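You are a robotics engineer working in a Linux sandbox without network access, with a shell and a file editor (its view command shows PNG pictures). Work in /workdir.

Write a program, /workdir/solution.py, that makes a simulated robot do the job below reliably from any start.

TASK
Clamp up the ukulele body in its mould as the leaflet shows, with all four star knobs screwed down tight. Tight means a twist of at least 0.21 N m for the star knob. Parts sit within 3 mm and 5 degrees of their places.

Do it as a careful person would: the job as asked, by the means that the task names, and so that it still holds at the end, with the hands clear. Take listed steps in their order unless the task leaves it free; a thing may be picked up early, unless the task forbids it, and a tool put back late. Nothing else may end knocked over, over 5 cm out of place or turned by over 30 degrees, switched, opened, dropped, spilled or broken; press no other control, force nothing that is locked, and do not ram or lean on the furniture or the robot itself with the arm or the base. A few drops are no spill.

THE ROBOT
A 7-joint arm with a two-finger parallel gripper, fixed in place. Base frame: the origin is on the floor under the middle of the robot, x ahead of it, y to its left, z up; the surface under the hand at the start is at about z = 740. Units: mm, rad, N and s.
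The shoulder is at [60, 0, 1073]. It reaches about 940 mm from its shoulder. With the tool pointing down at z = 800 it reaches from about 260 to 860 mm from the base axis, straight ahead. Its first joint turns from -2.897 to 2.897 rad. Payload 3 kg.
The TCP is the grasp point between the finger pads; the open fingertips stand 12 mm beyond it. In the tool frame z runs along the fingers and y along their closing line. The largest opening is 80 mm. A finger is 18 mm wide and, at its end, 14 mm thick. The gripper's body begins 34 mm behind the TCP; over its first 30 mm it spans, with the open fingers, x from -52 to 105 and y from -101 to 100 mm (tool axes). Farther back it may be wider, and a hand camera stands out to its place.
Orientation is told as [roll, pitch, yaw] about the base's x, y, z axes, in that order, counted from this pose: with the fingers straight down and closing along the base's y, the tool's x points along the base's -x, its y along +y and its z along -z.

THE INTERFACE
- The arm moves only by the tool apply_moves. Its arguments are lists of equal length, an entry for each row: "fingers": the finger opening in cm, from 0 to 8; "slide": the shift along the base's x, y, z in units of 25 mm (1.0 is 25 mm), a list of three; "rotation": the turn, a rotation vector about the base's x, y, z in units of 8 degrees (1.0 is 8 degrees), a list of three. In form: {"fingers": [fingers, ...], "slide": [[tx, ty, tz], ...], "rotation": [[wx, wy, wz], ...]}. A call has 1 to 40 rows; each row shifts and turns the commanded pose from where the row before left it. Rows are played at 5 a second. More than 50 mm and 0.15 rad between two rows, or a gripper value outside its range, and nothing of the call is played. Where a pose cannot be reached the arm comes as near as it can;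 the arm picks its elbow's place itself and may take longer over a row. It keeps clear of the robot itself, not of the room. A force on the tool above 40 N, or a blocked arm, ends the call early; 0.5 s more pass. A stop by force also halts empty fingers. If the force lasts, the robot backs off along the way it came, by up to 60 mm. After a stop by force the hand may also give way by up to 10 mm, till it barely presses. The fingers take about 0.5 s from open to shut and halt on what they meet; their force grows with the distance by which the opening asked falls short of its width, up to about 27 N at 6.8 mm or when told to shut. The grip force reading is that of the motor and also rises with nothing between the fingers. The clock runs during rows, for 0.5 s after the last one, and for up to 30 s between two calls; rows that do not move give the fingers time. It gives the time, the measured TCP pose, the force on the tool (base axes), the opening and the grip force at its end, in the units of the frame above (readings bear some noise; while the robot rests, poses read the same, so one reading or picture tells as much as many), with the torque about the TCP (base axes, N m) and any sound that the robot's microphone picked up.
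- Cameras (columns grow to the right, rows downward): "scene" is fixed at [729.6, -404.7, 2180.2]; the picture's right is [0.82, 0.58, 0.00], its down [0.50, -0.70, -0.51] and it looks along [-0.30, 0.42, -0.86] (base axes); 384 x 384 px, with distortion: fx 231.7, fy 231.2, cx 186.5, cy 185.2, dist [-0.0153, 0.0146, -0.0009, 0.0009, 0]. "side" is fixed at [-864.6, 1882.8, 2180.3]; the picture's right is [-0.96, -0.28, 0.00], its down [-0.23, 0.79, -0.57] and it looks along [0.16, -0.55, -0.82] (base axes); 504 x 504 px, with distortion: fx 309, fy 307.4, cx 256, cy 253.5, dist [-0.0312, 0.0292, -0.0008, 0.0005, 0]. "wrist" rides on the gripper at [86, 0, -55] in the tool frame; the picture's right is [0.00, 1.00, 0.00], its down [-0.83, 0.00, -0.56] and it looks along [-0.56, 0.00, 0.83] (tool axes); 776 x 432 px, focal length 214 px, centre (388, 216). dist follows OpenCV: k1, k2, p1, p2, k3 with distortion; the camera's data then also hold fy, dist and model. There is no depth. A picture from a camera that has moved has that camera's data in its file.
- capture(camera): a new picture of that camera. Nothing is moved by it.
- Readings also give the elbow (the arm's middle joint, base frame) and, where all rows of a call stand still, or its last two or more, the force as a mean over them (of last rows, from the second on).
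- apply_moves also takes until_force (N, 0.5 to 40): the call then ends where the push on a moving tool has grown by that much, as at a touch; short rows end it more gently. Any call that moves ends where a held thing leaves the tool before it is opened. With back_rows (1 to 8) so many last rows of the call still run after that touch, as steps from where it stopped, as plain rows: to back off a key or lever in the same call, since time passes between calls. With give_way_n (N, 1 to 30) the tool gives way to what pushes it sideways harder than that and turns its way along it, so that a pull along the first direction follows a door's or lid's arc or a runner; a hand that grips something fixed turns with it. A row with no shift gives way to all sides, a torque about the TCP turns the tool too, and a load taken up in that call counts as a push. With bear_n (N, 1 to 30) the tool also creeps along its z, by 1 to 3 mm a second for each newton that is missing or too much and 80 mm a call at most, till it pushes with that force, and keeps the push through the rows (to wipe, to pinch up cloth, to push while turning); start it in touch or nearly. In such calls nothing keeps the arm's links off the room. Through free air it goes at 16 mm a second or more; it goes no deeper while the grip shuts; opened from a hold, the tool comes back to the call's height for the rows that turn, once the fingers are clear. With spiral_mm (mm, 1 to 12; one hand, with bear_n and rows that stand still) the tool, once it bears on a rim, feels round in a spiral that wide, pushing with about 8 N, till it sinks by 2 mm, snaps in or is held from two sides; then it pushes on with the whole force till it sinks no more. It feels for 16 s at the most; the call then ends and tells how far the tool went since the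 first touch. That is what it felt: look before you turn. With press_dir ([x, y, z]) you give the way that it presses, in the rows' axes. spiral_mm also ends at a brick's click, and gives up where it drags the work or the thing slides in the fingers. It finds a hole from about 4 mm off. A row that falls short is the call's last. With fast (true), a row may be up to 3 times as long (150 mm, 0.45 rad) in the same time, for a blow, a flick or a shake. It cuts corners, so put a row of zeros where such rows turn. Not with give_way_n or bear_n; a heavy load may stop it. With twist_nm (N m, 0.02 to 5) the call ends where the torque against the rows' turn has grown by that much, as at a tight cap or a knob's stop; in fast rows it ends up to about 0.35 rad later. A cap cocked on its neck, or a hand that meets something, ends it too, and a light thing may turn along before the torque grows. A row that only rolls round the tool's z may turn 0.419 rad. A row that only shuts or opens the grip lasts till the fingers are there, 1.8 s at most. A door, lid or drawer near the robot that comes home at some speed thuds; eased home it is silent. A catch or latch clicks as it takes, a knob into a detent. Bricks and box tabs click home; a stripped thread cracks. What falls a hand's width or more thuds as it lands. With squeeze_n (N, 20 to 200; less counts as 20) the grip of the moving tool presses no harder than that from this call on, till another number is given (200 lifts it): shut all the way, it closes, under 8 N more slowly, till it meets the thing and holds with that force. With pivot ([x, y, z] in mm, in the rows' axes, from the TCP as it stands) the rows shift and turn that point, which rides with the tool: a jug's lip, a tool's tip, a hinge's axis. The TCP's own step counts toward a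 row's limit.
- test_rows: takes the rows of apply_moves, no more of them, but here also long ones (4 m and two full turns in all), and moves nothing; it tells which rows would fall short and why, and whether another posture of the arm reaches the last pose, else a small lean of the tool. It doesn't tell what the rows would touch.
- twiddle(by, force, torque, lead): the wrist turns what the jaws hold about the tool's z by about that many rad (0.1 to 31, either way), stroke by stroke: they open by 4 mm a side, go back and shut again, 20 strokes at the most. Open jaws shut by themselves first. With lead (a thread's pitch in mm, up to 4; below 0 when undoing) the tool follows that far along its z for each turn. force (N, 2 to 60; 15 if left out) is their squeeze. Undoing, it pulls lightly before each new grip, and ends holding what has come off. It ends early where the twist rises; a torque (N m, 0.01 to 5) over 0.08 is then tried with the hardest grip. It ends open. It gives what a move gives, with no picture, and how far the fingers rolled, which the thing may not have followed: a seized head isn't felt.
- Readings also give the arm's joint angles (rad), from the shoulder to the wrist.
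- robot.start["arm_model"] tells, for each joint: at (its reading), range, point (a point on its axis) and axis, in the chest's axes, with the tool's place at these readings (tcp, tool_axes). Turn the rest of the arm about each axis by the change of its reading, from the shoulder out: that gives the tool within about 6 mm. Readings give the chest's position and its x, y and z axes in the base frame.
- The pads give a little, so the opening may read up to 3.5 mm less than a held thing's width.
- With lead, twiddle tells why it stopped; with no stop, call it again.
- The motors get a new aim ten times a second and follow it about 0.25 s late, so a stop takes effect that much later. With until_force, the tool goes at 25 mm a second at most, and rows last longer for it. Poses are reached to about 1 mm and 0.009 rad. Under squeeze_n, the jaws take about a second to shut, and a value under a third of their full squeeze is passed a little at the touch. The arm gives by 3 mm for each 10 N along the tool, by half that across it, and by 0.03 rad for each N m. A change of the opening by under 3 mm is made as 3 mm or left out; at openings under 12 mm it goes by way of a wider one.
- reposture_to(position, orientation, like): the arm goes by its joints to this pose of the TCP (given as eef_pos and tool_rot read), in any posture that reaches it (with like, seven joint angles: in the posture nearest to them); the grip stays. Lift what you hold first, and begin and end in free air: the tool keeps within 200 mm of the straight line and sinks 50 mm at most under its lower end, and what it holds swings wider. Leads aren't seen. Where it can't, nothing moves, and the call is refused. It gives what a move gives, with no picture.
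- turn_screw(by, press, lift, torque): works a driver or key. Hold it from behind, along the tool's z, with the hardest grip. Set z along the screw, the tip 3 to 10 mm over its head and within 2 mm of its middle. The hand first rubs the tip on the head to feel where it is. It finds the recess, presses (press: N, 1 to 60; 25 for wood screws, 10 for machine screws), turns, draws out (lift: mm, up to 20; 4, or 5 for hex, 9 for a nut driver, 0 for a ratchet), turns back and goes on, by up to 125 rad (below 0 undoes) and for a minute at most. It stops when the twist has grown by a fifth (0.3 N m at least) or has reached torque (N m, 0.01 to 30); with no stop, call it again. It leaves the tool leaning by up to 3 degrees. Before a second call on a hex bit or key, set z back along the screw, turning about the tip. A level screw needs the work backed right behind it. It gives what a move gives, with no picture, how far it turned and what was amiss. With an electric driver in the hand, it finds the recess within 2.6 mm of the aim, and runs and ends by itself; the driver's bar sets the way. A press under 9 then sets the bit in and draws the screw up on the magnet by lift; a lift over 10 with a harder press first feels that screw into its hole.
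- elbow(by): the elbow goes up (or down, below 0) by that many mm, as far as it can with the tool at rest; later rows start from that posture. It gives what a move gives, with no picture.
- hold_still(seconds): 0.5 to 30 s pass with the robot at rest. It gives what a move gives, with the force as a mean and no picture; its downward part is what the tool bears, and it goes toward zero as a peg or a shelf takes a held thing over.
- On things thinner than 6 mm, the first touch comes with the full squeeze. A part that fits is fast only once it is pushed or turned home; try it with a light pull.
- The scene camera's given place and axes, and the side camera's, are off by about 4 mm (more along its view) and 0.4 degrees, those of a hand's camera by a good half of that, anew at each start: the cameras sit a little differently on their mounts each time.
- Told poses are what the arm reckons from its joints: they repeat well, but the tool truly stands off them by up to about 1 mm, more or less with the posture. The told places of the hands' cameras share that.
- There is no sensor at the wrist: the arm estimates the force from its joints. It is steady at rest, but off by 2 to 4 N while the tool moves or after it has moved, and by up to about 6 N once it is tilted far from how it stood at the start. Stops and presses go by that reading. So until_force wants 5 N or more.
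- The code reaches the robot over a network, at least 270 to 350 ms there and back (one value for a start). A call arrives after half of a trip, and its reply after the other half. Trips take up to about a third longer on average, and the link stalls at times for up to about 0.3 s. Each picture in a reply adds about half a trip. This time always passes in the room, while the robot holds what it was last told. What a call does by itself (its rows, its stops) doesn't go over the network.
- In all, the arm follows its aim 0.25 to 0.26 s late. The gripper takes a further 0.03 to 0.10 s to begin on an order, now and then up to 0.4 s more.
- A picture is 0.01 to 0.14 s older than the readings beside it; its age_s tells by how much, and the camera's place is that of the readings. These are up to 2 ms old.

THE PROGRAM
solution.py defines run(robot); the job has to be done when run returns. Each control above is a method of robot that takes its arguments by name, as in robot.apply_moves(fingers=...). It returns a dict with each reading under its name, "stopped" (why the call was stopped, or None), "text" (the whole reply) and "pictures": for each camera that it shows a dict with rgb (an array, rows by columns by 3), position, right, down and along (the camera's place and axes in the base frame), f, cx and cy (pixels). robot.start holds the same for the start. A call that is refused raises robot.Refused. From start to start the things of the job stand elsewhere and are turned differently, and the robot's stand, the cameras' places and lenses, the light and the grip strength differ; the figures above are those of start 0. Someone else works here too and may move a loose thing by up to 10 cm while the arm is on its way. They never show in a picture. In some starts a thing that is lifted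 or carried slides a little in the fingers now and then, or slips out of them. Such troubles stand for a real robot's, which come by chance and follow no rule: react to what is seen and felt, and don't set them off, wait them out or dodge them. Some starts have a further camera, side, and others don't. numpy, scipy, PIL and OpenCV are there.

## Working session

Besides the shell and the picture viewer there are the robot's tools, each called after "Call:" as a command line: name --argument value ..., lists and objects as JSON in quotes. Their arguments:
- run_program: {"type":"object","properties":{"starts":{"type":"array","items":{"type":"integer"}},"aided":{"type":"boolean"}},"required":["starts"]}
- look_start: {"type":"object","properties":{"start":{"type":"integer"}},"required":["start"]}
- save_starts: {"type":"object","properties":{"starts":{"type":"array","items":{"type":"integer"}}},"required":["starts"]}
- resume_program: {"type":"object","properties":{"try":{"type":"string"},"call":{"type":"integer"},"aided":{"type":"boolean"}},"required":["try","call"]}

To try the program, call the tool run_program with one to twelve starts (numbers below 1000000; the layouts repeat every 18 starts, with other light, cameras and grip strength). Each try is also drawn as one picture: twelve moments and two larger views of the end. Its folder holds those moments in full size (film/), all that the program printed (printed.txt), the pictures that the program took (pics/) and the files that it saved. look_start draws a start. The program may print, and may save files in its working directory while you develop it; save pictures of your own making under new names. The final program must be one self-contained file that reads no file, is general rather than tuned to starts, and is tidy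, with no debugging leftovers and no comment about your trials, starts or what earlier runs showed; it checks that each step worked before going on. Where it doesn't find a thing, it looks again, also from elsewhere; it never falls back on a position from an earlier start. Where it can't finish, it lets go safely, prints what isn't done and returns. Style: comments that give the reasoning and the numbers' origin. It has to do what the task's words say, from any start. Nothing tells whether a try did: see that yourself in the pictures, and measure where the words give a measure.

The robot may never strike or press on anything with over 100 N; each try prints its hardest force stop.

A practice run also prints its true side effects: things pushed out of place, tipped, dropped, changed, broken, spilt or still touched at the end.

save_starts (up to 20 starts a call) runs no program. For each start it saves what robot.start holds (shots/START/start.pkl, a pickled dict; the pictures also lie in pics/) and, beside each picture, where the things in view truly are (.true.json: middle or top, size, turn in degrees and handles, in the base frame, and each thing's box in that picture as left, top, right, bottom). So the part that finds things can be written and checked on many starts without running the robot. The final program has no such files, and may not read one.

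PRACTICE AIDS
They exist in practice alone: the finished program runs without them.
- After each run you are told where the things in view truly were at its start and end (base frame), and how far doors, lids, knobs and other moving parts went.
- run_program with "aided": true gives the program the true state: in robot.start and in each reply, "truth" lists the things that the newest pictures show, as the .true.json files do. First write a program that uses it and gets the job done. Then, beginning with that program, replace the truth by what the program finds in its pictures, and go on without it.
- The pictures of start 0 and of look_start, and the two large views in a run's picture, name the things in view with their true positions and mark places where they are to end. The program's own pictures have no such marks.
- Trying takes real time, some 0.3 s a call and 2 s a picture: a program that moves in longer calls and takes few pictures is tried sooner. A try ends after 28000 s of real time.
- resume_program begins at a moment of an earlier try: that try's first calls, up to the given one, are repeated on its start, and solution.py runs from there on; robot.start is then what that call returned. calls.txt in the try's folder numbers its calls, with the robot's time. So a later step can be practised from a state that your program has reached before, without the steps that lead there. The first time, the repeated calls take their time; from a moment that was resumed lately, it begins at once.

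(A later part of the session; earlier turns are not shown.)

View /workdir/v/a.png

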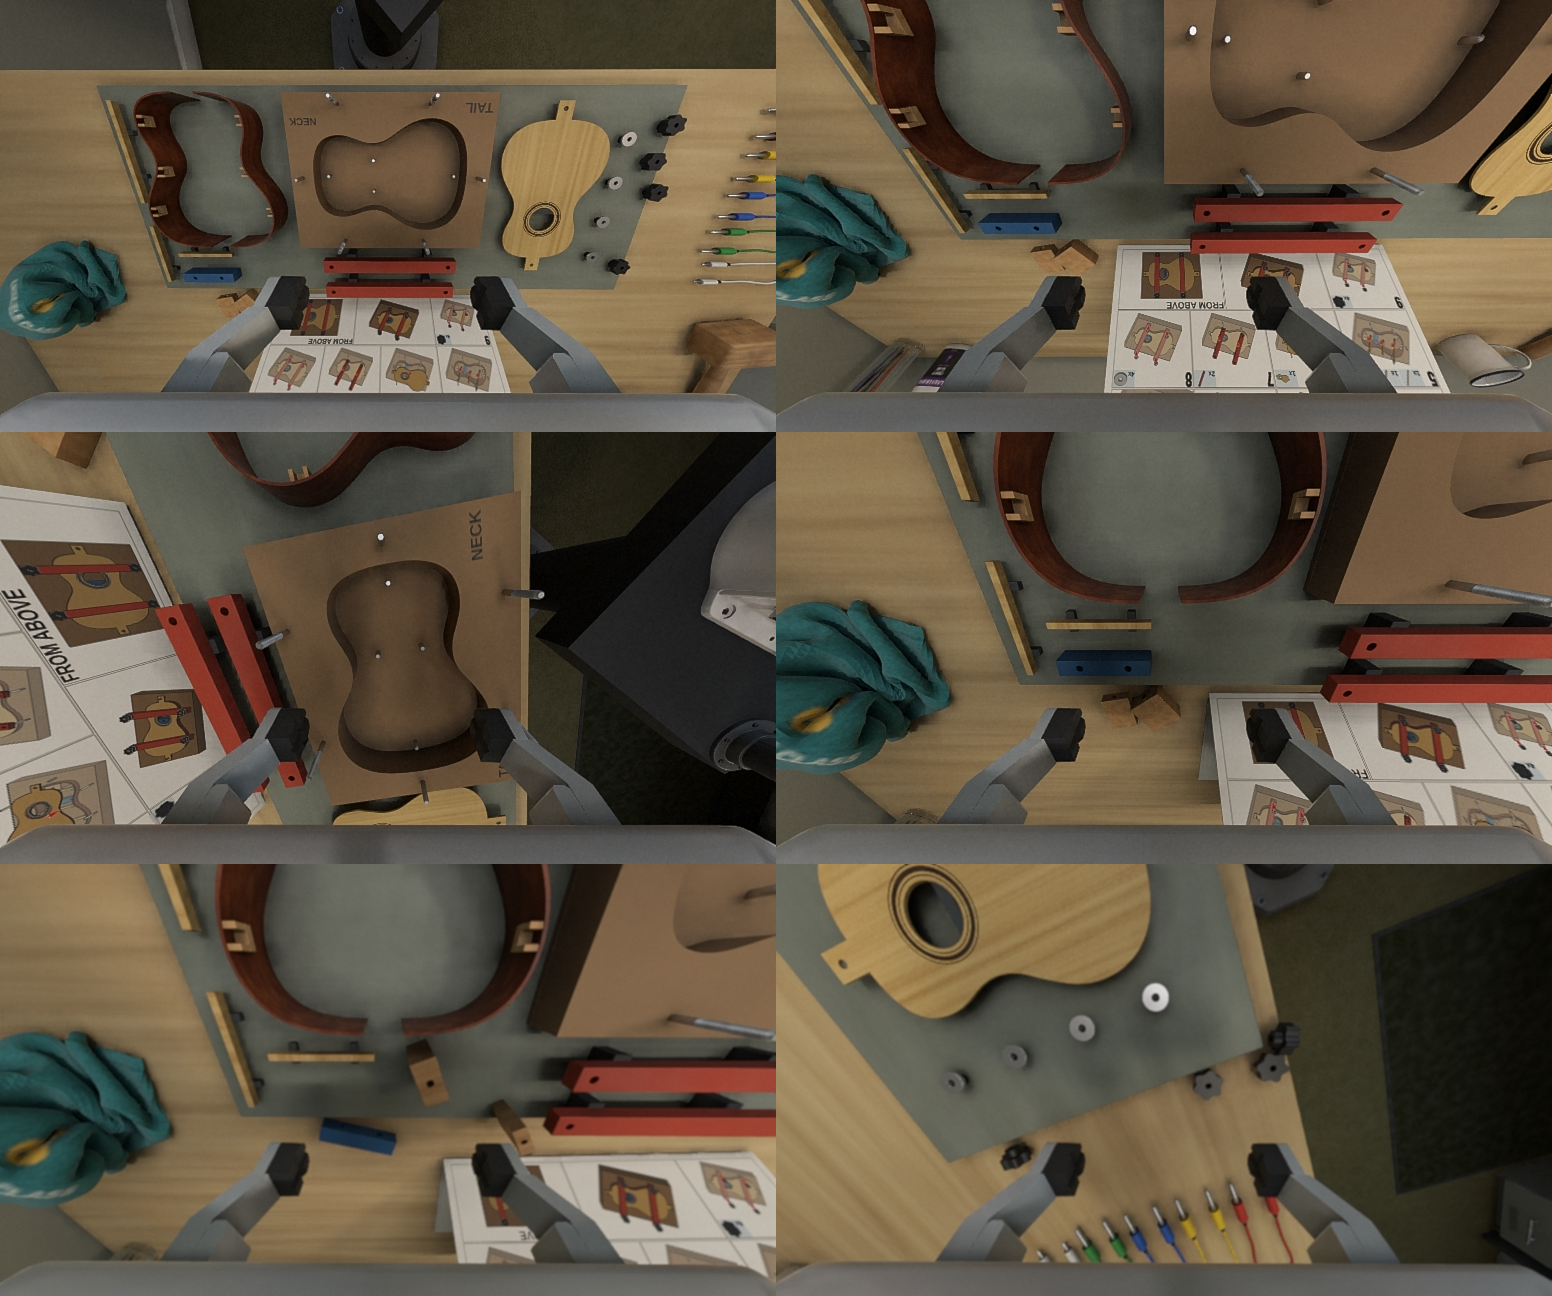

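Call:
run_program --starts '[0,1,2,3,5,6,8,9,10,11,12,14]' --aided true

```text
start 0: the program ran to its end; ended at 38 s after 28 calls; force stops 0; side effects: none; picture: runs/010_start0/film.png
truly, at the start (base frame, mm): bent side middle [427.0, -322.0, 778.0], turned 180.0 degrees; bent side middle [427.0, -208.0, 778.0], turned 180.0 degrees; neck block middle [712.0, -249.0, 751.0], turned -167.0 degrees; tail block middle [705.0, -140.0, 747.0], turned -85.0 degrees; waist spreader middle [692.0, -382.0, 749.0], turned -101.0 degrees; medium brace middle [575.0, -408.0, 766.0], turned -90.0 degrees; short brace middle [575.0, -325.0, 766.0], turned 0.0 degrees; long brace middle [395.0, -408.0, 766.0], turned -90.0 degrees; soundboard middle [460.0, 288.0, 768.0], turned 0.0 degrees; clamp bar middle [585.0, 20.0, 787.0], turned 0.0 degrees; clamp bar middle [637.0, 20.0, 787.0], turned 0.0 degrees; thick washer middle [510.0, 402.0, 764.0], turned -90.0 degrees; thick washer middle [580.0, 402.0, 764.0], turned -90.0 degrees; body mould middle [428.0, 20.0, 800.0], turned -90.0 degrees; mould workboard middle [475.0, 20.0, 759.0], turned -90.0 degrees
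truly, at the end (base frame, mm): bent side middle [427.0, -322.0, 778.0], turned 180.0 degrees; bent side middle [427.0, -208.0, 778.0], turned 180.0 degrees; neck block middle [712.0, -249.0, 751.0], turned -167.0 degrees; tail block middle [705.0, -140.0, 747.0], turned -85.0 degrees; waist spreader middle [692.0, -382.0, 749.0], turned -101.0 degrees; medium brace middle [575.0, -408.0, 766.0], turned -90.0 degrees; short brace middle [575.0, -325.0, 766.0], turned 0.0 degrees; long brace middle [395.0, -408.0, 766.0], turned -90.0 degrees; soundboard middle [460.0, 288.0, 768.0], turned 0.0 degrees; clamp bar middle [585.0, 20.0, 787.0], turned 0.0 degrees; clamp bar middle [637.0, 20.0, 787.0], turned 0.0 degrees; thick washer middle [370.0, 402.0, 764.0], turned -90.0 degrees; thick washer middle [440.0, 402.0, 764.0], turned -90.0 degrees; thick washer middle [510.0, 402.0, 764.0], turned -90.0 degrees; thick washer middle [580.0, 402.0, 764.0], turned -90.0 degrees; star knob middle [292.0, 440.0, 762.0], turned 130.0 degrees

start 1: the program ran to its end; ended at 40 s after 28 calls; force stops 0; side effects: none; picture: runs/010_start1/film.png
truly, at the start (base frame, mm): bent side middle [565.0, 109.0, 778.0], turned -135.0 degrees; bent side middle [484.0, 190.0, 778.0], turned -135.0 degrees; neck block middle [612.0, 376.0, 778.0], turned -139.0 degrees; tail block middle [745.0, 305.0, 747.0], turned -64.0 degrees; waist spreader middle [652.0, 283.0, 765.0], turned 32.0 degrees; medium brace middle [730.0, 153.0, 766.0], turned -45.0 degrees; short brace middle [672.0, 212.0, 766.0], turned 45.0 degrees; long brace middle [603.0, 26.0, 766.0], turned -45.0 degrees; soundboard middle [157.0, 564.0, 768.0], turned 45.0 degrees; clamp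 bar middle [435.0, 463.0, 787.0], turned 45.0 degrees; clamp bar middle [472.0, 500.0, 787.0], turned 45.0 degrees; thick washer middle [161.0, 730.0, 764.0], turned -45.0 degrees; star knob middle [-79.0, 631.0, 753.0], turned 56.0 degrees; star knob middle [162.0, 822.0, 762.0], turned 58.0 degrees; star knob middle [28.0, 724.0, 752.0], turned 129.0 degrees; star knob middle [114.0, 779.0, 762.0], turned -17.0 degrees
truly, at the end (base frame, mm): bent side middle [565.0, 109.0, 778.0], turned -135.0 degrees; bent side middle [484.0, 190.0, 778.0], turned -135.0 degrees; neck block middle [612.0, 376.0, 778.0], turned -139.0 degrees; tail block middle [745.0, 305.0, 747.0], turned -64.0 degrees; waist spreader middle [652.0, 283.0, 765.0], turned 32.0 degrees; medium brace middle [730.0, 153.0, 766.0], turned -45.0 degrees; short brace middle [672.0, 212.0, 766.0], turned 45.0 degrees; long brace middle [603.0, 26.0, 766.0], turned -45.0 degrees; soundboard middle [157.0, 564.0, 768.0], turned 45.0 degrees; clamp bar middle [435.0, 463.0, 787.0], turned 45.0 degrees; clamp bar middle [472.0, 500.0, 787.0], turned 45.0 degrees; thick washer middle [13.0, 581.0, 764.0], turned -45.0 degrees; thick washer middle [62.0, 631.0, 764.0], turned -45.0 degrees; thick washer middle [112.0, 680.0, 764.0], turned -45.0 degrees; thick washer middle [161.0, 730.0, 764.0], turned -45.0 degrees; star knob middle [-79.0, 631.0, 753.0], turned 56.0 degrees

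start 2: the program ran to its end; ended at 37 s after 28 calls; force stops 0; side effects: none; picture: runs/010_start2/film.png
truly, at the start (base frame, mm): bent side middle [671.0, 74.0, 778.0], turned -135.0 degrees; bent side middle [590.0, 155.0, 778.0], turned -135.0 degrees; neck block middle [720.0, 284.0, 778.0], turned -101.0 degrees; tail block middle [829.0, 294.0, 765.0], turned 146.0 degrees; waist spreader middle [882.0, 234.0, 749.0], turned 31.0 degrees; medium brace middle [837.0, 118.0, 766.0], turned -45.0 degrees; short brace middle [778.0, 177.0, 766.0], turned 45.0 degrees; long brace middle [709.0, -9.0, 766.0], turned -45.0 degrees; soundboard middle [263.0, 529.0, 768.0], turned 45.0 degrees; clamp bar middle [541.0, 428.0, 787.0], turned 45.0 degrees; clamp bar middle [578.0, 465.0, 787.0], turned 45.0 degrees; star knob middle [86.0, 520.0, 762.0], turned 158.0 degrees; star knob middle [127.0, 612.0, 762.0], turned 60.0 degrees; star knob middle [66.0, 624.0, 749.0], turned 41.0 degrees; star knob middle [226.0, 713.0, 762.0], turned -132.0 degrees
truly, at the end (base frame, mm): bent side middle [671.0, 74.0, 778.0], turned -135.0 degrees; bent side middle [590.0, 155.0, 778.0], turned -135.0 degrees; neck block middle [720.0, 284.0, 778.0], turned -101.0 degrees; tail block middle [829.0, 294.0, 765.0], turned 146.0 degrees; waist spreader middle [882.0, 234.0, 749.0], turned 31.0 degrees; medium brace middle [837.0, 118.0, 766.0], turned -45.0 degrees; short brace middle [778.0, 177.0, 766.0], turned 45.0 degrees; long brace middle [709.0, -9.0, 766.0], turned -45.0 degrees; soundboard middle [263.0, 529.0, 768.0], turned 45.0 degrees; clamp bar middle [541.0, 428.0, 787.0], turned 45.0 degrees; clamp bar middle [578.0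, 465.0, 787.0], turned 45.0 degrees; thick washer middle [119.0, 546.0, 764.0], turned -45.0 degrees; thick washer middle [168.0, 595.0, 764.0], turned -45.0 degrees; thick washer middle [218.0, 645.0, 764.0], turned -45.0 degrees; thick washer middle [267.0, 694.0, 764.0], turned -45.0 degrees; star knob middle [86.0, 520.0, 762.0], turned 158.0 degrees

start 3: the program ran to its end; ended at 38 s after 28 calls; force stops 0; side effects: none; picture: runs/010_start3/film.png
truly, at the start (base frame, mm): bent side middle [427.0, -272.0, 778.0], turned -180.0 degrees; bent side middle [427.0, -157.0, 778.0], turned -180.0 degrees; neck block middle [619.0, -172.0, 778.0], turned 18.0 degrees; tail block middle [707.0, -181.0, 747.0], turned 43.0 degrees; waist spreader middle [656.0, -278.0, 765.0], turned -34.0 degrees; medium brace middle [575.0, -358.0, 766.0], turned -90.0 degrees; short brace middle [575.0, -275.0, 766.0], turned 0.0 degrees; long brace middle [395.0, -358.0, 766.0], turned -90.0 degrees; soundboard middle [460.0, 338.0, 768.0], turned 0.0 degrees; clamp bar middle [585.0, 70.0, 787.0], turned 0.0 degrees; clamp bar middle [637.0, 70.0, 787.0], turned 0.0 degrees; thick washer middle [370.0, 452.0, 764.0], turned -90.0 degrees; thick washer middle [440.0, 452.0, 764.0], turned -90.0 degrees; thick washer middle [510.0, 452.0, 764.0], turned -90.0 degrees; thick washer middle [580.0, 452.0, 764.0], turned -90.0 degrees; star knob middle [277.0, 375.0, 752.0], turned 76.0 degrees
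truly, at the end (base frame, mm): bent side middle [427.0, -272.0, 778.0], turned -180.0 degrees; bent side middle [427.0, -157.0, 778.0], turned -180.0 degrees; neck block middle [619.0, -172.0, 778.0], turned 18.0 degrees; tail block middle [707.0, -181.0, 747.0], turned 43.0 degrees; waist spreader middle [656.0, -278.0, 765.0], turned -34.0 degrees; medium brace middle [575.0, -358.0, 766.0], turned -90.0 degrees; short brace middle [575.0, -275.0, 766.0], turned 0.0 degrees; long brace middle [395.0, -358.0, 766.0], turned -90.0 degrees; soundboard middle [460.0, 338.0, 768.0], turned 0.0 degrees; clamp bar middle [585.0, 70.0, 787.0], turned 0.0 degrees; clamp bar middle [637.0, 70.0, 787.0], turned 0.0 degrees; thick washer middle [370.0, 452.0, 764.0], turned -90.0 degrees; thick washer middle [440.0, 452.0, 764.0], turned -90.0 degrees; thick washer middle [510.0, 452.0, 764.0], turned -90.0 degrees; thick washer middle [580.0, 452.0, 764.0], turned -90.0 degrees; star knob middle [277.0, 375.0, 752.0], turned 76.0 degrees

start 5: the program ran to its end; ended at 38 s after 28 calls; force stops 0; side effects: none; picture: runs/010_start5/film.png
truly, at the start (base frame, mm): bent side middle [601.0, 74.0, 778.0], turned -135.0 degrees; bent side middle [519.0, 155.0, 778.0], turned -135.0 degrees; neck block middle [647.0, 343.0, 778.0], turned 142.0 degrees; tail block middle [809.0, 247.0, 747.0], turned 126.0 degrees; waist spreader middle [749.0, 294.0, 760.0], turned 159.0 degrees; medium brace middle [766.0, 118.0, 766.0], turned -45.0 degrees; short brace middle [707.0, 177.0, 766.0], turned 45.0 degrees; long brace middle [639.0, -9.0, 766.0], turned -45.0 degrees; soundboard middle [192.0, 529.0, 768.0], turned 45.0 degrees; clamp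 bar middle [470.0, 428.0, 787.0], turned 45.0 degrees; clamp bar middle [507.0, 465.0, 787.0], turned 45.0 degrees; thick washer middle [98.0, 595.0, 764.0], turned -45.0 degrees; thick washer middle [147.0, 645.0, 764.0], turned -45.0 degrees; thick washer middle [197.0, 694.0, 764.0], turned -45.0 degrees; star knob middle [-47.0, 594.0, 753.0], turned 43.0 degrees; star knob middle [37.0, 606.0, 762.0], turned -45.0 degrees
truly, at the end (base frame, mm): bent side middle [601.0, 74.0, 778.0], turned -135.0 degrees; bent side middle [519.0, 155.0, 778.0], turned -135.0 degrees; neck block middle [647.0, 343.0, 778.0], turned 142.0 degrees; tail block middle [809.0, 247.0, 747.0], turned 126.0 degrees; waist spreader middle [749.0, 294.0, 760.0], turned 159.0 degrees; medium brace middle [766.0, 118.0, 766.0], turned -45.0 degrees; short brace middle [707.0, 177.0, 766.0], turned 45.0 degrees; long brace middle [639.0, -9.0, 766.0], turned -45.0 degrees; soundboard middle [192.0, 529.0, 768.0], turned 45.0 degrees; clamp bar middle [470.0, 428.0, 787.0], turned 45.0 degrees; clamp bar middle [507.0, 465.0, 787.0], turned 45.0 degrees; thick washer middle [48.0, 546.0, 764.0], turned -45.0 degrees; thick washer middle [98.0, 595.0, 764.0], turned -45.0 degrees; thick washer middle [147.0, 645.0, 764.0], turned -45.0 degrees; thick washer middle [197.0, 694.0, 764.0], turned -45.0 degrees; star knob middle [-47.0, 594.0, 753.0], turned 43.0 degrees

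start 6: the program ran to its end; ended at 39 s after 28 calls; force stops 0; side effects: none; picture: runs/010_start6/film.png
truly, at the start (base frame, mm): bent side middle [671.0, 145.0, 778.0], turned -135.0 degrees; bent side middle [590.0, 226.0, 778.0], turned -135.0 degrees; neck block middle [716.0, 423.0, 778.0], turned 55.0 degrees; tail block middle [826.0, 341.0, 765.0], turned -140.0 degrees; waist spreader middle [773.0, 332.0, 765.0], turned 29.0 degrees; medium brace middle [837.0, 189.0, 766.0], turned -45.0 degrees; short brace middle [778.0, 247.0, 766.0], turned 45.0 degrees; long brace middle [709.0, 62.0, 766.0], turned -45.0 degrees; soundboard middle [263.0, 600.0, 768.0], turned 45.0 degrees; clamp bar middle [541.0, 499.0, 787.0], turned 45.0 degrees; clamp bar middle [578.0, 535.0, 787.0], turned 45.0 degrees; thick washer middle [119.0, 617.0, 764.0], turned -45.0 degrees; thick washer middle [168.0, 666.0, 764.0], turned -45.0 degrees; thick washer middle [218.0, 716.0, 764.0], turned -45.0 degrees; thick washer middle [267.0, 765.0, 764.0], turned -45.0 degrees; star knob middle [40.0, 674.0, 749.0], turned -159.0 degrees
truly, at the end (base frame, mm): bent side middle [671.0, 145.0, 778.0], turned -135.0 degrees; bent side middle [590.0, 226.0, 778.0], turned -135.0 degrees; neck block middle [716.0, 423.0, 778.0], turned 55.0 degrees; tail block middle [826.0, 341.0, 765.0], turned -140.0 degrees; waist spreader middle [773.0, 332.0, 765.0], turned 29.0 degrees; medium brace middle [837.0, 189.0, 766.0], turned -45.0 degrees; short brace middle [778.0, 247.0, 766.0], turned 45.0 degrees; long brace middle [709.0, 62.0, 766.0], turned -45.0 degrees; soundboard middle [263.0, 600.0, 768.0], turned 45.0 degrees; clamp bar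 middle [541.0, 499.0, 787.0], turned 45.0 degrees; clamp bar middle [578.0, 535.0, 787.0], turned 45.0 degrees; thick washer middle [119.0, 617.0, 764.0], turned -45.0 degrees; thick washer middle [168.0, 666.0, 764.0], turned -45.0 degrees; thick washer middle [218.0, 716.0, 764.0], turned -45.0 degrees; thick washer middle [267.0, 765.0, 764.0], turned -45.0 degrees; star knob middle [40.0, 674.0, 749.0], turned -159.0 degrees

start 8: the program ran to its end; ended at 40 s after 28 calls; force stops 0; side effects: none; picture: runs/010_start8/film.png
truly, at the start (base frame, mm): bent side middle [427.0, -272.0, 778.0], turned -180.0 degrees; bent side middle [427.0, -157.0, 778.0], turned -180.0 degrees; neck block middle [620.0, -155.0, 778.0], turned -72.0 degrees; tail block middle [655.0, -90.0, 778.0], turned -61.0 degrees; waist spreader middle [693.0, -350.0, 760.0], turned 120.0 degrees; medium brace middle [575.0, -358.0, 766.0], turned -90.0 degrees; short brace middle [575.0, -275.0, 766.0], turned 0.0 degrees; long brace middle [395.0, -358.0, 766.0], turned -90.0 degrees; soundboard middle [460.0, 338.0, 768.0], turned 0.0 degrees; clamp bar middle [585.0, 70.0, 787.0], turned 0.0 degrees; clamp bar middle [637.0, 70.0, 787.0], turned 0.0 degrees; thick washer middle [440.0, 452.0, 764.0], turned -90.0 degrees; thick washer middle [510.0, 452.0, 764.0], turned -90.0 degrees; thick washer middle [580.0, 452.0, 764.0], turned -90.0 degrees; star knob middle [376.0, 578.0, 749.0], turned -120.0 degrees; star knob middle [651.0, 471.0, 762.0], turned 105.0 degrees
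truly, at the end (base frame, mm): bent side middle [427.0, -272.0, 778.0], turned -180.0 degrees; bent side middle [427.0, -157.0, 778.0], turned -180.0 degrees; neck block middle [620.0, -155.0, 778.0], turned -72.0 degrees; tail block middle [655.0, -90.0, 778.0], turned -61.0 degrees; waist spreader middle [693.0, -350.0, 760.0], turned 120.0 degrees; medium brace middle [575.0, -358.0, 766.0], turned -90.0 degrees; short brace middle [575.0, -275.0, 766.0], turned 0.0 degrees; long brace middle [395.0, -358.0, 766.0], turned -90.0 degrees; soundboard middle [460.0, 338.0, 768.0], turned 0.0 degrees; clamp bar middle [585.0, 70.0, 787.0], turned 0.0 degrees; clamp bar middle [637.0, 70.0, 787.0], turned 0.0 degrees; thick washer middle [370.0, 452.0, 764.0], turned -90.0 degrees; thick washer middle [440.0, 452.0, 764.0], turned -90.0 degrees; thick washer middle [510.0, 452.0, 764.0], turned -90.0 degrees; thick washer middle [580.0, 452.0, 764.0], turned -90.0 degrees; star knob middle [376.0, 578.0, 749.0], turned -120.0 degrees

start 9: the program ran to its end; ended at 41 s after 28 calls; force stops 0; side effects: none; picture: runs/010_start9/film.png
truly, at the start (base frame, mm): bent side middle [636.0, 109.0, 778.0], turned -135.0 degrees; bent side middle [555.0, 190.0, 778.0], turned -135.0 degrees; neck block middle [757.0, 355.0, 765.0], turned 164.0 degrees; tail block middle [695.0, 333.0, 778.0], turned -64.0 degrees; waist spreader middle [828.0, 298.0, 749.0], turned -91.0 degrees; medium brace middle [801.0, 153.0, 766.0], turned -45.0 degrees; short brace middle [742.0, 212.0, 766.0], turned 45.0 degrees; long brace middle [674.0, 26.0, 766.0], turned -45.0 degrees; soundboard middle [228.0, 564.0, 768.0], turned 45.0 degrees; clamp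 bar middle [506.0, 463.0, 787.0], turned 45.0 degrees; clamp bar middle [542.0, 500.0, 787.0], turned 45.0 degrees; star knob middle [-56.0, 606.0, 749.0], turned -109.0 degrees; star knob middle [6.0, 641.0, 749.0], turned -148.0 degrees; star knob middle [83.0, 651.0, 762.0], turned -149.0 degrees; star knob middle [212.0, 815.0, 762.0], turned 104.0 degrees; body mould middle [395.0, 352.0, 800.0], turned -45.0 degrees
truly, at the end (base frame, mm): bent side middle [636.0, 109.0, 778.0], turned -135.0 degrees; bent side middle [555.0, 190.0, 778.0], turned -135.0 degrees; neck block middle [757.0, 355.0, 765.0], turned 164.0 degrees; tail block middle [695.0, 333.0, 778.0], turned -64.0 degrees; waist spreader middle [828.0, 298.0, 749.0], turned -91.0 degrees; medium brace middle [801.0, 153.0, 766.0], turned -45.0 degrees; short brace middle [742.0, 212.0, 766.0], turned 45.0 degrees; long brace middle [674.0, 26.0, 766.0], turned -45.0 degrees; soundboard middle [228.0, 564.0, 768.0], turned 45.0 degrees; clamp bar middle [506.0, 463.0, 787.0], turned 45.0 degrees; clamp bar middle [542.0, 500.0, 787.0], turned 45.0 degrees; thick washer middle [83.0, 581.0, 764.0], turned -45.0 degrees; thick washer middle [133.0, 631.0, 764.0], turned -45.0 degrees; thick washer middle [182.0, 680.0, 764.0], turned -45.0 degrees; thick washer middle [232.0, 730.0, 764.0], turned -45.0 degrees; star knob middle [-56.0, 606.0, 749.0], turned -109.0 degrees

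start 10: the program ran to its end; ended at 39 s after 28 calls; force stops 0; side effects: none; picture: runs/010_start10/film.png
truly, at the start (base frame, mm): bent side middle [565.0, 109.0, 778.0], turned -135.0 degrees; bent side middle [484.0, 190.0, 778.0], turned -135.0 degrees; neck block middle [737.0, 229.0, 778.0], turned 94.0 degrees; tail block middle [664.0, 398.0, 759.0], turned 110.0 degrees; waist spreader middle [694.0, 352.0, 749.0], turned -173.0 degrees; medium brace middle [730.0, 153.0, 766.0], turned -45.0 degrees; short brace middle [672.0, 212.0, 766.0], turned 45.0 degrees; long brace middle [603.0, 26.0, 766.0], turned -45.0 degrees; soundboard middle [157.0, 564.0, 768.0], turned 45.0 degrees; clamp bar middle [435.0, 463.0, 787.0], turned 45.0 degrees; clamp bar middle [472.0, 500.0, 787.0], turned 45.0 degrees; star knob middle [-30.0, 567.0, 762.0], turned 145.0 degrees; star knob middle [18.0, 652.0, 762.0], turned -151.0 degrees; star knob middle [30.0, 726.0, 752.0], turned 43.0 degrees; star knob middle [106.0, 772.0, 762.0], turned -151.0 degrees; body mould middle [324.0, 352.0, 800.0], turned -45.0 degrees
truly, at the end (base frame, mm): bent side middle [565.0, 109.0, 778.0], turned -135.0 degrees; bent side middle [484.0, 190.0, 778.0], turned -135.0 degrees; neck block middle [737.0, 229.0, 778.0], turned 94.0 degrees; tail block middle [664.0, 398.0, 759.0], turned 110.0 degrees; waist spreader middle [694.0, 352.0, 749.0], turned -173.0 degrees; medium brace middle [730.0, 153.0, 766.0], turned -45.0 degrees; short brace middle [672.0, 212.0, 766.0], turned 45.0 degrees; long brace middle [603.0, 26.0, 766.0], turned -45.0 degrees; soundboard middle [157.0, 564.0, 768.0], turned 45.0 degrees; clamp bar middle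 [435.0, 463.0, 787.0], turned 45.0 degrees; clamp bar middle [472.0, 500.0, 787.0], turned 45.0 degrees; thick washer middle [13.0, 581.0, 764.0], turned -45.0 degrees; thick washer middle [62.0, 631.0, 764.0], turned -45.0 degrees; thick washer middle [112.0, 680.0, 764.0], turned -45.0 degrees; thick washer middle [161.0, 730.0, 764.0], turned -45.0 degrees; star knob middle [-30.0, 567.0, 762.0], turned 145.0 degrees

start 11: the program ran to its end; ended at 41 s after 28 calls; force stops 0; side effects: none; picture: runs/010_start11/film.png
truly, at the start (base frame, mm): bent side middle [636.0, 109.0, 778.0], turned -135.0 degrees; bent side middle [555.0, 190.0, 778.0], turned -135.0 degrees; neck block middle [760.0, 394.0, 764.0], turned 144.0 degrees; tail block middle [810.0, 242.0, 778.0], turned -8.0 degrees; waist spreader middle [672.0, 394.0, 765.0], turned -120.0 degrees; medium brace middle [801.0, 153.0, 766.0], turned -45.0 degrees; short brace middle [742.0, 212.0, 766.0], turned 45.0 degrees; long brace middle [674.0, 26.0, 766.0], turned -45.0 degrees; soundboard middle [228.0, 564.0, 768.0], turned 45.0 degrees; clamp bar middle [506.0, 463.0, 787.0], turned 45.0 degrees; clamp bar middle [542.0, 500.0, 787.0], turned 45.0 degrees; star knob middle [6.0, 550.0, 762.0], turned 48.0 degrees; star knob middle [32.0, 590.0, 762.0], turned 31.0 degrees; star knob middle [71.0, 719.0, 753.0], turned 43.0 degrees; star knob middle [74.0, 773.0, 749.0], turned -143.0 degrees; body mould middle [395.0, 352.0, 800.0], turned -45.0 degrees
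truly, at the end (base frame, mm): bent side middle [636.0, 109.0, 778.0], turned -135.0 degrees; bent side middle [555.0, 190.0, 778.0], turned -135.0 degrees; neck block middle [760.0, 394.0, 764.0], turned 144.0 degrees; tail block middle [810.0, 242.0, 778.0], turned -8.0 degrees; waist spreader middle [672.0, 394.0, 765.0], turned -120.0 degrees; medium brace middle [801.0, 153.0, 766.0], turned -45.0 degrees; short brace middle [742.0, 212.0, 766.0], turned 45.0 degrees; long brace middle [674.0, 26.0, 766.0], turned -45.0 degrees; soundboard middle [228.0, 564.0, 768.0], turned 45.0 degrees; clamp bar middle [506.0, 463.0, 787.0], turned 45.0 degrees; clamp bar middle [542.0, 500.0, 787.0], turned 45.0 degrees; thick washer middle [83.0, 581.0, 764.0], turned -45.0 degrees; thick washer middle [133.0, 631.0, 764.0], turned -45.0 degrees; thick washer middle [182.0, 680.0, 764.0], turned -45.0 degrees; thick washer middle [232.0, 730.0, 764.0], turned -45.0 degrees; star knob middle [6.0, 550.0, 762.0], turned 48.0 degrees

start 12: the program ran to its end; ended at 39 s after 28 calls; force stops 0; side effects: none; picture: runs/010_start12/film.png
truly, at the start (base frame, mm): bent side middle [427.0, -372.0, 778.0], turned -180.0 degrees; bent side middle [427.0, -257.0, 778.0], turned -180.0 degrees; neck block middle [590.0, -294.0, 778.0], turned -102.0 degrees; tail block middle [680.0, -428.0, 765.0], turned -90.0 degrees; waist spreader middle [658.0, -340.0, 765.0], turned 27.0 degrees; medium brace middle [575.0, -458.0, 766.0], turned -90.0 degrees; short brace middle [575.0, -375.0, 766.0], turned 0.0 degrees; long brace middle [395.0, -458.0, 766.0], turned -90.0 degrees; soundboard middle [460.0, 238.0, 768.0], turned 0.0 degrees;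 clamp bar middle [585.0, -30.0, 787.0], turned 0.0 degrees; clamp bar middle [637.0, -30.0, 787.0], turned 0.0 degrees; thick washer middle [440.0, 352.0, 764.0], turned -90.0 degrees; thick washer middle [510.0, 352.0, 764.0], turned -90.0 degrees; thick washer middle [580.0, 352.0, 764.0], turned -90.0 degrees; star knob middle [459.0, 392.0, 762.0], turned -88.0 degrees; star knob middle [348.0, 411.0, 762.0], turned -100.0 degrees
truly, at the end (base frame, mm): bent side middle [427.0, -372.0, 778.0], turned -180.0 degrees; bent side middle [427.0, -257.0, 778.0], turned -180.0 degrees; neck block middle [590.0, -294.0, 778.0], turned -102.0 degrees; tail block middle [680.0, -428.0, 765.0], turned -90.0 degrees; waist spreader middle [658.0, -340.0, 765.0], turned 27.0 degrees; medium brace middle [575.0, -458.0, 766.0], turned -90.0 degrees; short brace middle [575.0, -375.0, 766.0], turned 0.0 degrees; long brace middle [395.0, -458.0, 766.0], turned -90.0 degrees; soundboard middle [460.0, 238.0, 768.0], turned 0.0 degrees; clamp bar middle [585.0, -30.0, 787.0], turned 0.0 degrees; clamp bar middle [637.0, -30.0, 787.0], turned 0.0 degrees; thick washer middle [370.0, 352.0, 764.0], turned -90.0 degrees; thick washer middle [440.0, 352.0, 764.0], turned -90.0 degrees; thick washer middle [510.0, 352.0, 764.0], turned -90.0 degrees; thick washer middle [580.0, 352.0, 764.0], turned -90.0 degrees; star knob middle [291.0, 448.0, 749.0], turned -75.0 degrees

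start 14: the program ran to its end; ended at 38 s after 28 calls; force stops 0; side effects: none; picture: runs/010_start14/film.png
truly, at the start (base frame, mm): bent side middle [527.0, -272.0, 778.0], turned 180.0 degrees; bent side middle [527.0, -158.0, 778.0], turned 180.0 degrees; neck block middle [680.0, -115.0, 778.0], turned -67.0 degrees; tail block middle [800.0, -242.0, 747.0], turned 174.0 degrees; waist spreader middle [720.0, -275.0, 765.0], turned 0.0 degrees; medium brace middle [675.0, -358.0, 766.0], turned -90.0 degrees; short brace middle [675.0, -275.0, 766.0], turned 0.0 degrees; long brace middle [495.0, -358.0, 766.0], turned -90.0 degrees; soundboard middle [560.0, 338.0, 768.0], turned 0.0 degrees; clamp bar middle [685.0, 70.0, 787.0], turned 0.0 degrees; clamp bar middle [737.0, 70.0, 787.0], turned 0.0 degrees; thick washer middle [470.0, 452.0, 764.0], turned -90.0 degrees; thick washer middle [540.0, 452.0, 764.0], turned -90.0 degrees; thick washer middle [610.0, 452.0, 764.0], turned -90.0 degrees; thick washer middle [680.0, 452.0, 764.0], turned -90.0 degrees; star knob middle [410.0, 546.0, 749.0], turned -141.0 degrees
truly, at the end (base frame, mm): bent side middle [527.0, -272.0, 778.0], turned 180.0 degrees; bent side middle [527.0, -158.0, 778.0], turned 180.0 degrees; neck block middle [680.0, -115.0, 778.0], turned -67.0 degrees; tail block middle [800.0, -242.0, 747.0], turned 174.0 degrees; waist spreader middle [720.0, -275.0, 765.0], turned 0.0 degrees; medium brace middle [675.0, -358.0, 766.0], turned -90.0 degrees; short brace middle [675.0, -275.0, 766.0], turned 0.0 degrees; long brace middle [495.0, -358.0, 766.0], turned -90.0 degrees; soundboard middle [560.0, 338.0, 768.0], turned 0.0 degrees; clamp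 bar middle [685.0, 70.0, 787.0], turned 0.0 degrees; clamp bar middle [737.0, 70.0, 787.0], turned 0.0 degrees; thick washer middle [470.0, 452.0, 764.0], turned -90.0 degrees; thick washer middle [540.0, 452.0, 764.0], turned -90.0 degrees; thick washer middle [610.0, 452.0, 764.0], turned -90.0 degrees; thick washer middle [680.0, 452.0, 764.0], turned -90.0 degrees; star knob middle [410.0, 546.0, 749.0], turned -141.0 degrees
```

Call:
run_program --starts '[15,16,17]' --aided true

```text
start 15: the program ran to its end; ended at 42 s after 28 calls; force stops 0; side effects: none; picture: runs/011_start15/film.png
truly, at the start (base frame, mm): bent side middle [636.0, 109.0, 778.0], turned -135.0 degrees; bent side middle [555.0, 190.0, 778.0], turned -135.0 degrees; neck block middle [770.0, 347.0, 765.0], turned -113.0 degrees; tail block middle [690.0, 378.0, 778.0], turned 98.0 degrees; waist spreader middle [804.0, 251.0, 765.0], turned -166.0 degrees; medium brace middle [801.0, 153.0, 766.0], turned -45.0 degrees; short brace middle [742.0, 212.0, 766.0], turned 45.0 degrees; long brace middle [674.0, 26.0, 766.0], turned -45.0 degrees; soundboard middle [228.0, 564.0, 768.0], turned 45.0 degrees; clamp bar middle [506.0, 463.0, 787.0], turned 45.0 degrees; clamp bar middle [542.0, 500.0, 787.0], turned 45.0 degrees; thick washer middle [83.0, 581.0, 764.0], turned -45.0 degrees; thick washer middle [133.0, 631.0, 764.0], turned -45.0 degrees; thick washer middle [182.0, 680.0, 764.0], turned -45.0 degrees; thick washer middle [232.0, 730.0, 764.0], turned -45.0 degrees; star knob middle [-2.0, 561.0, 762.0], turned -64.0 degrees
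truly, at the end (base frame, mm): bent side middle [636.0, 109.0, 778.0], turned -135.0 degrees; bent side middle [555.0, 190.0, 778.0], turned -135.0 degrees; neck block middle [770.0, 347.0, 765.0], turned -113.0 degrees; tail block middle [690.0, 378.0, 778.0], turned 98.0 degrees; waist spreader middle [804.0, 251.0, 765.0], turned -166.0 degrees; medium brace middle [801.0, 153.0, 766.0], turned -45.0 degrees; short brace middle [742.0, 212.0, 766.0], turned 45.0 degrees; long brace middle [674.0, 26.0, 766.0], turned -45.0 degrees; soundboard middle [228.0, 564.0, 768.0], turned 45.0 degrees; clamp bar middle [506.0, 463.0, 787.0], turned 45.0 degrees; clamp bar middle [542.0, 500.0, 787.0], turned 45.0 degrees; thick washer middle [83.0, 581.0, 764.0], turned -45.0 degrees; thick washer middle [133.0, 631.0, 764.0], turned -45.0 degrees; thick washer middle [182.0, 680.0, 764.0], turned -45.0 degrees; thick washer middle [232.0, 730.0, 764.0], turned -45.0 degrees; star knob middle [-2.0, 561.0, 762.0], turned -64.0 degrees

start 16: the program ran to its end; ended at 40 s after 28 calls; force stops 0; side effects: none; picture: runs/011_start16/film.png
truly, at the start (base frame, mm): bent side middle [477.0, -272.0, 778.0], turned -180.0 degrees; bent side middle [477.0, -157.0, 778.0], turned -180.0 degrees; neck block middle [637.0, -133.0, 778.0], turned 67.0 degrees; tail block middle [732.0, -325.0, 765.0], turned 101.0 degrees; waist spreader middle [707.0, -122.0, 765.0], turned 155.0 degrees; medium brace middle [625.0, -358.0, 766.0], turned -90.0 degrees; short brace middle [625.0, -275.0, 766.0], turned 0.0 degrees; long brace middle [445.0, -358.0, 766.0], turned -90.0 degrees; soundboard middle [510.0, 338.0, 768.0], turned 0.0 degrees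; clamp bar middle [635.0, 70.0, 787.0], turned 0.0 degrees; clamp bar middle [687.0, 70.0, 787.0], turned 0.0 degrees; thick washer middle [420.0, 452.0, 764.0], turned -90.0 degrees; thick washer middle [490.0, 452.0, 764.0], turned -90.0 degrees; thick washer middle [560.0, 452.0, 764.0], turned -90.0 degrees; thick washer middle [630.0, 452.0, 764.0], turned -90.0 degrees; star knob middle [347.0, 459.0, 762.0], turned 61.0 degrees
truly, at the end (base frame, mm): bent side middle [477.0, -272.0, 778.0], turned -180.0 degrees; bent side middle [477.0, -157.0, 778.0], turned -180.0 degrees; neck block middle [637.0, -133.0, 778.0], turned 67.0 degrees; tail block middle [732.0, -325.0, 765.0], turned 101.0 degrees; waist spreader middle [707.0, -122.0, 765.0], turned 155.0 degrees; medium brace middle [625.0, -358.0, 766.0], turned -90.0 degrees; short brace middle [625.0, -275.0, 766.0], turned 0.0 degrees; long brace middle [445.0, -358.0, 766.0], turned -90.0 degrees; soundboard middle [510.0, 338.0, 768.0], turned 0.0 degrees; clamp bar middle [635.0, 70.0, 787.0], turned 0.0 degrees; clamp bar middle [687.0, 70.0, 787.0], turned 0.0 degrees; thick washer middle [420.0, 452.0, 764.0], turned -90.0 degrees; thick washer middle [490.0, 452.0, 764.0], turned -90.0 degrees; thick washer middle [560.0, 452.0, 764.0], turned -90.0 degrees; thick washer middle [630.0, 452.0, 764.0], turned -90.0 degrees; star knob middle [347.0, 459.0, 762.0], turned 61.0 degrees

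start 17: the program ran to its end; ended at 38 s after 28 calls; force stops 0; side effects: none; picture: runs/011_start17/film.png
truly, at the start (base frame, mm): bent side middle [477.0, -222.0, 778.0], turned 180.0 degrees; bent side middle [477.0, -108.0, 778.0], turned 180.0 degrees; neck block middle [741.0, -261.0, 765.0], turned -102.0 degrees; tail block middle [741.0, -154.0, 765.0], turned 143.0 degrees; waist spreader middle [658.0, -85.0, 765.0], turned -177.0 degrees; medium brace middle [625.0, -308.0, 766.0], turned -90.0 degrees; short brace middle [625.0, -225.0, 766.0], turned 0.0 degrees; long brace middle [445.0, -308.0, 766.0], turned -90.0 degrees; soundboard middle [510.0, 388.0, 768.0], turned 0.0 degrees; clamp bar middle [635.0, 120.0, 787.0], turned 0.0 degrees; clamp bar middle [687.0, 120.0, 787.0], turned 0.0 degrees; thick washer middle [420.0, 502.0, 764.0], turned -90.0 degrees; thick washer middle [490.0, 502.0, 764.0], turned -90.0 degrees; thick washer middle [560.0, 502.0, 764.0], turned -90.0 degrees; thick washer middle [630.0, 502.0, 764.0], turned -90.0 degrees; star knob middle [473.0, 591.0, 753.0], turned -12.0 degrees
truly, at the end (base frame, mm): bent side middle [477.0, -222.0, 778.0], turned 180.0 degrees; bent side middle [477.0, -108.0, 778.0], turned 180.0 degrees; neck block middle [741.0, -261.0, 765.0], turned -102.0 degrees; tail block middle [741.0, -154.0, 765.0], turned 143.0 degrees; waist spreader middle [658.0, -85.0, 765.0], turned -177.0 degrees; medium brace middle [625.0, -308.0, 766.0], turned -90.0 degrees; short brace middle [625.0, -225.0, 766.0], turned 0.0 degrees; long brace middle [445.0, -308.0, 766.0], turned -90.0 degrees; soundboard middle [510.0, 388.0, 768.0], turned 0.0 degrees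; clamp bar middle [635.0, 120.0, 787.0], turned 0.0 degrees; clamp bar middle [687.0, 120.0, 787.0], turned 0.0 degrees; thick washer middle [420.0, 502.0, 764.0], turned -90.0 degrees; thick washer middle [490.0, 502.0, 764.0], turned -90.0 degrees; thick washer middle [560.0, 502.0, 764.0], turned -90.0 degrees; thick washer middle [630.0, 502.0, 764.0], turned -90.0 degrees; star knob middle [473.0, 591.0, 753.0], turned -12.0 degrees
```

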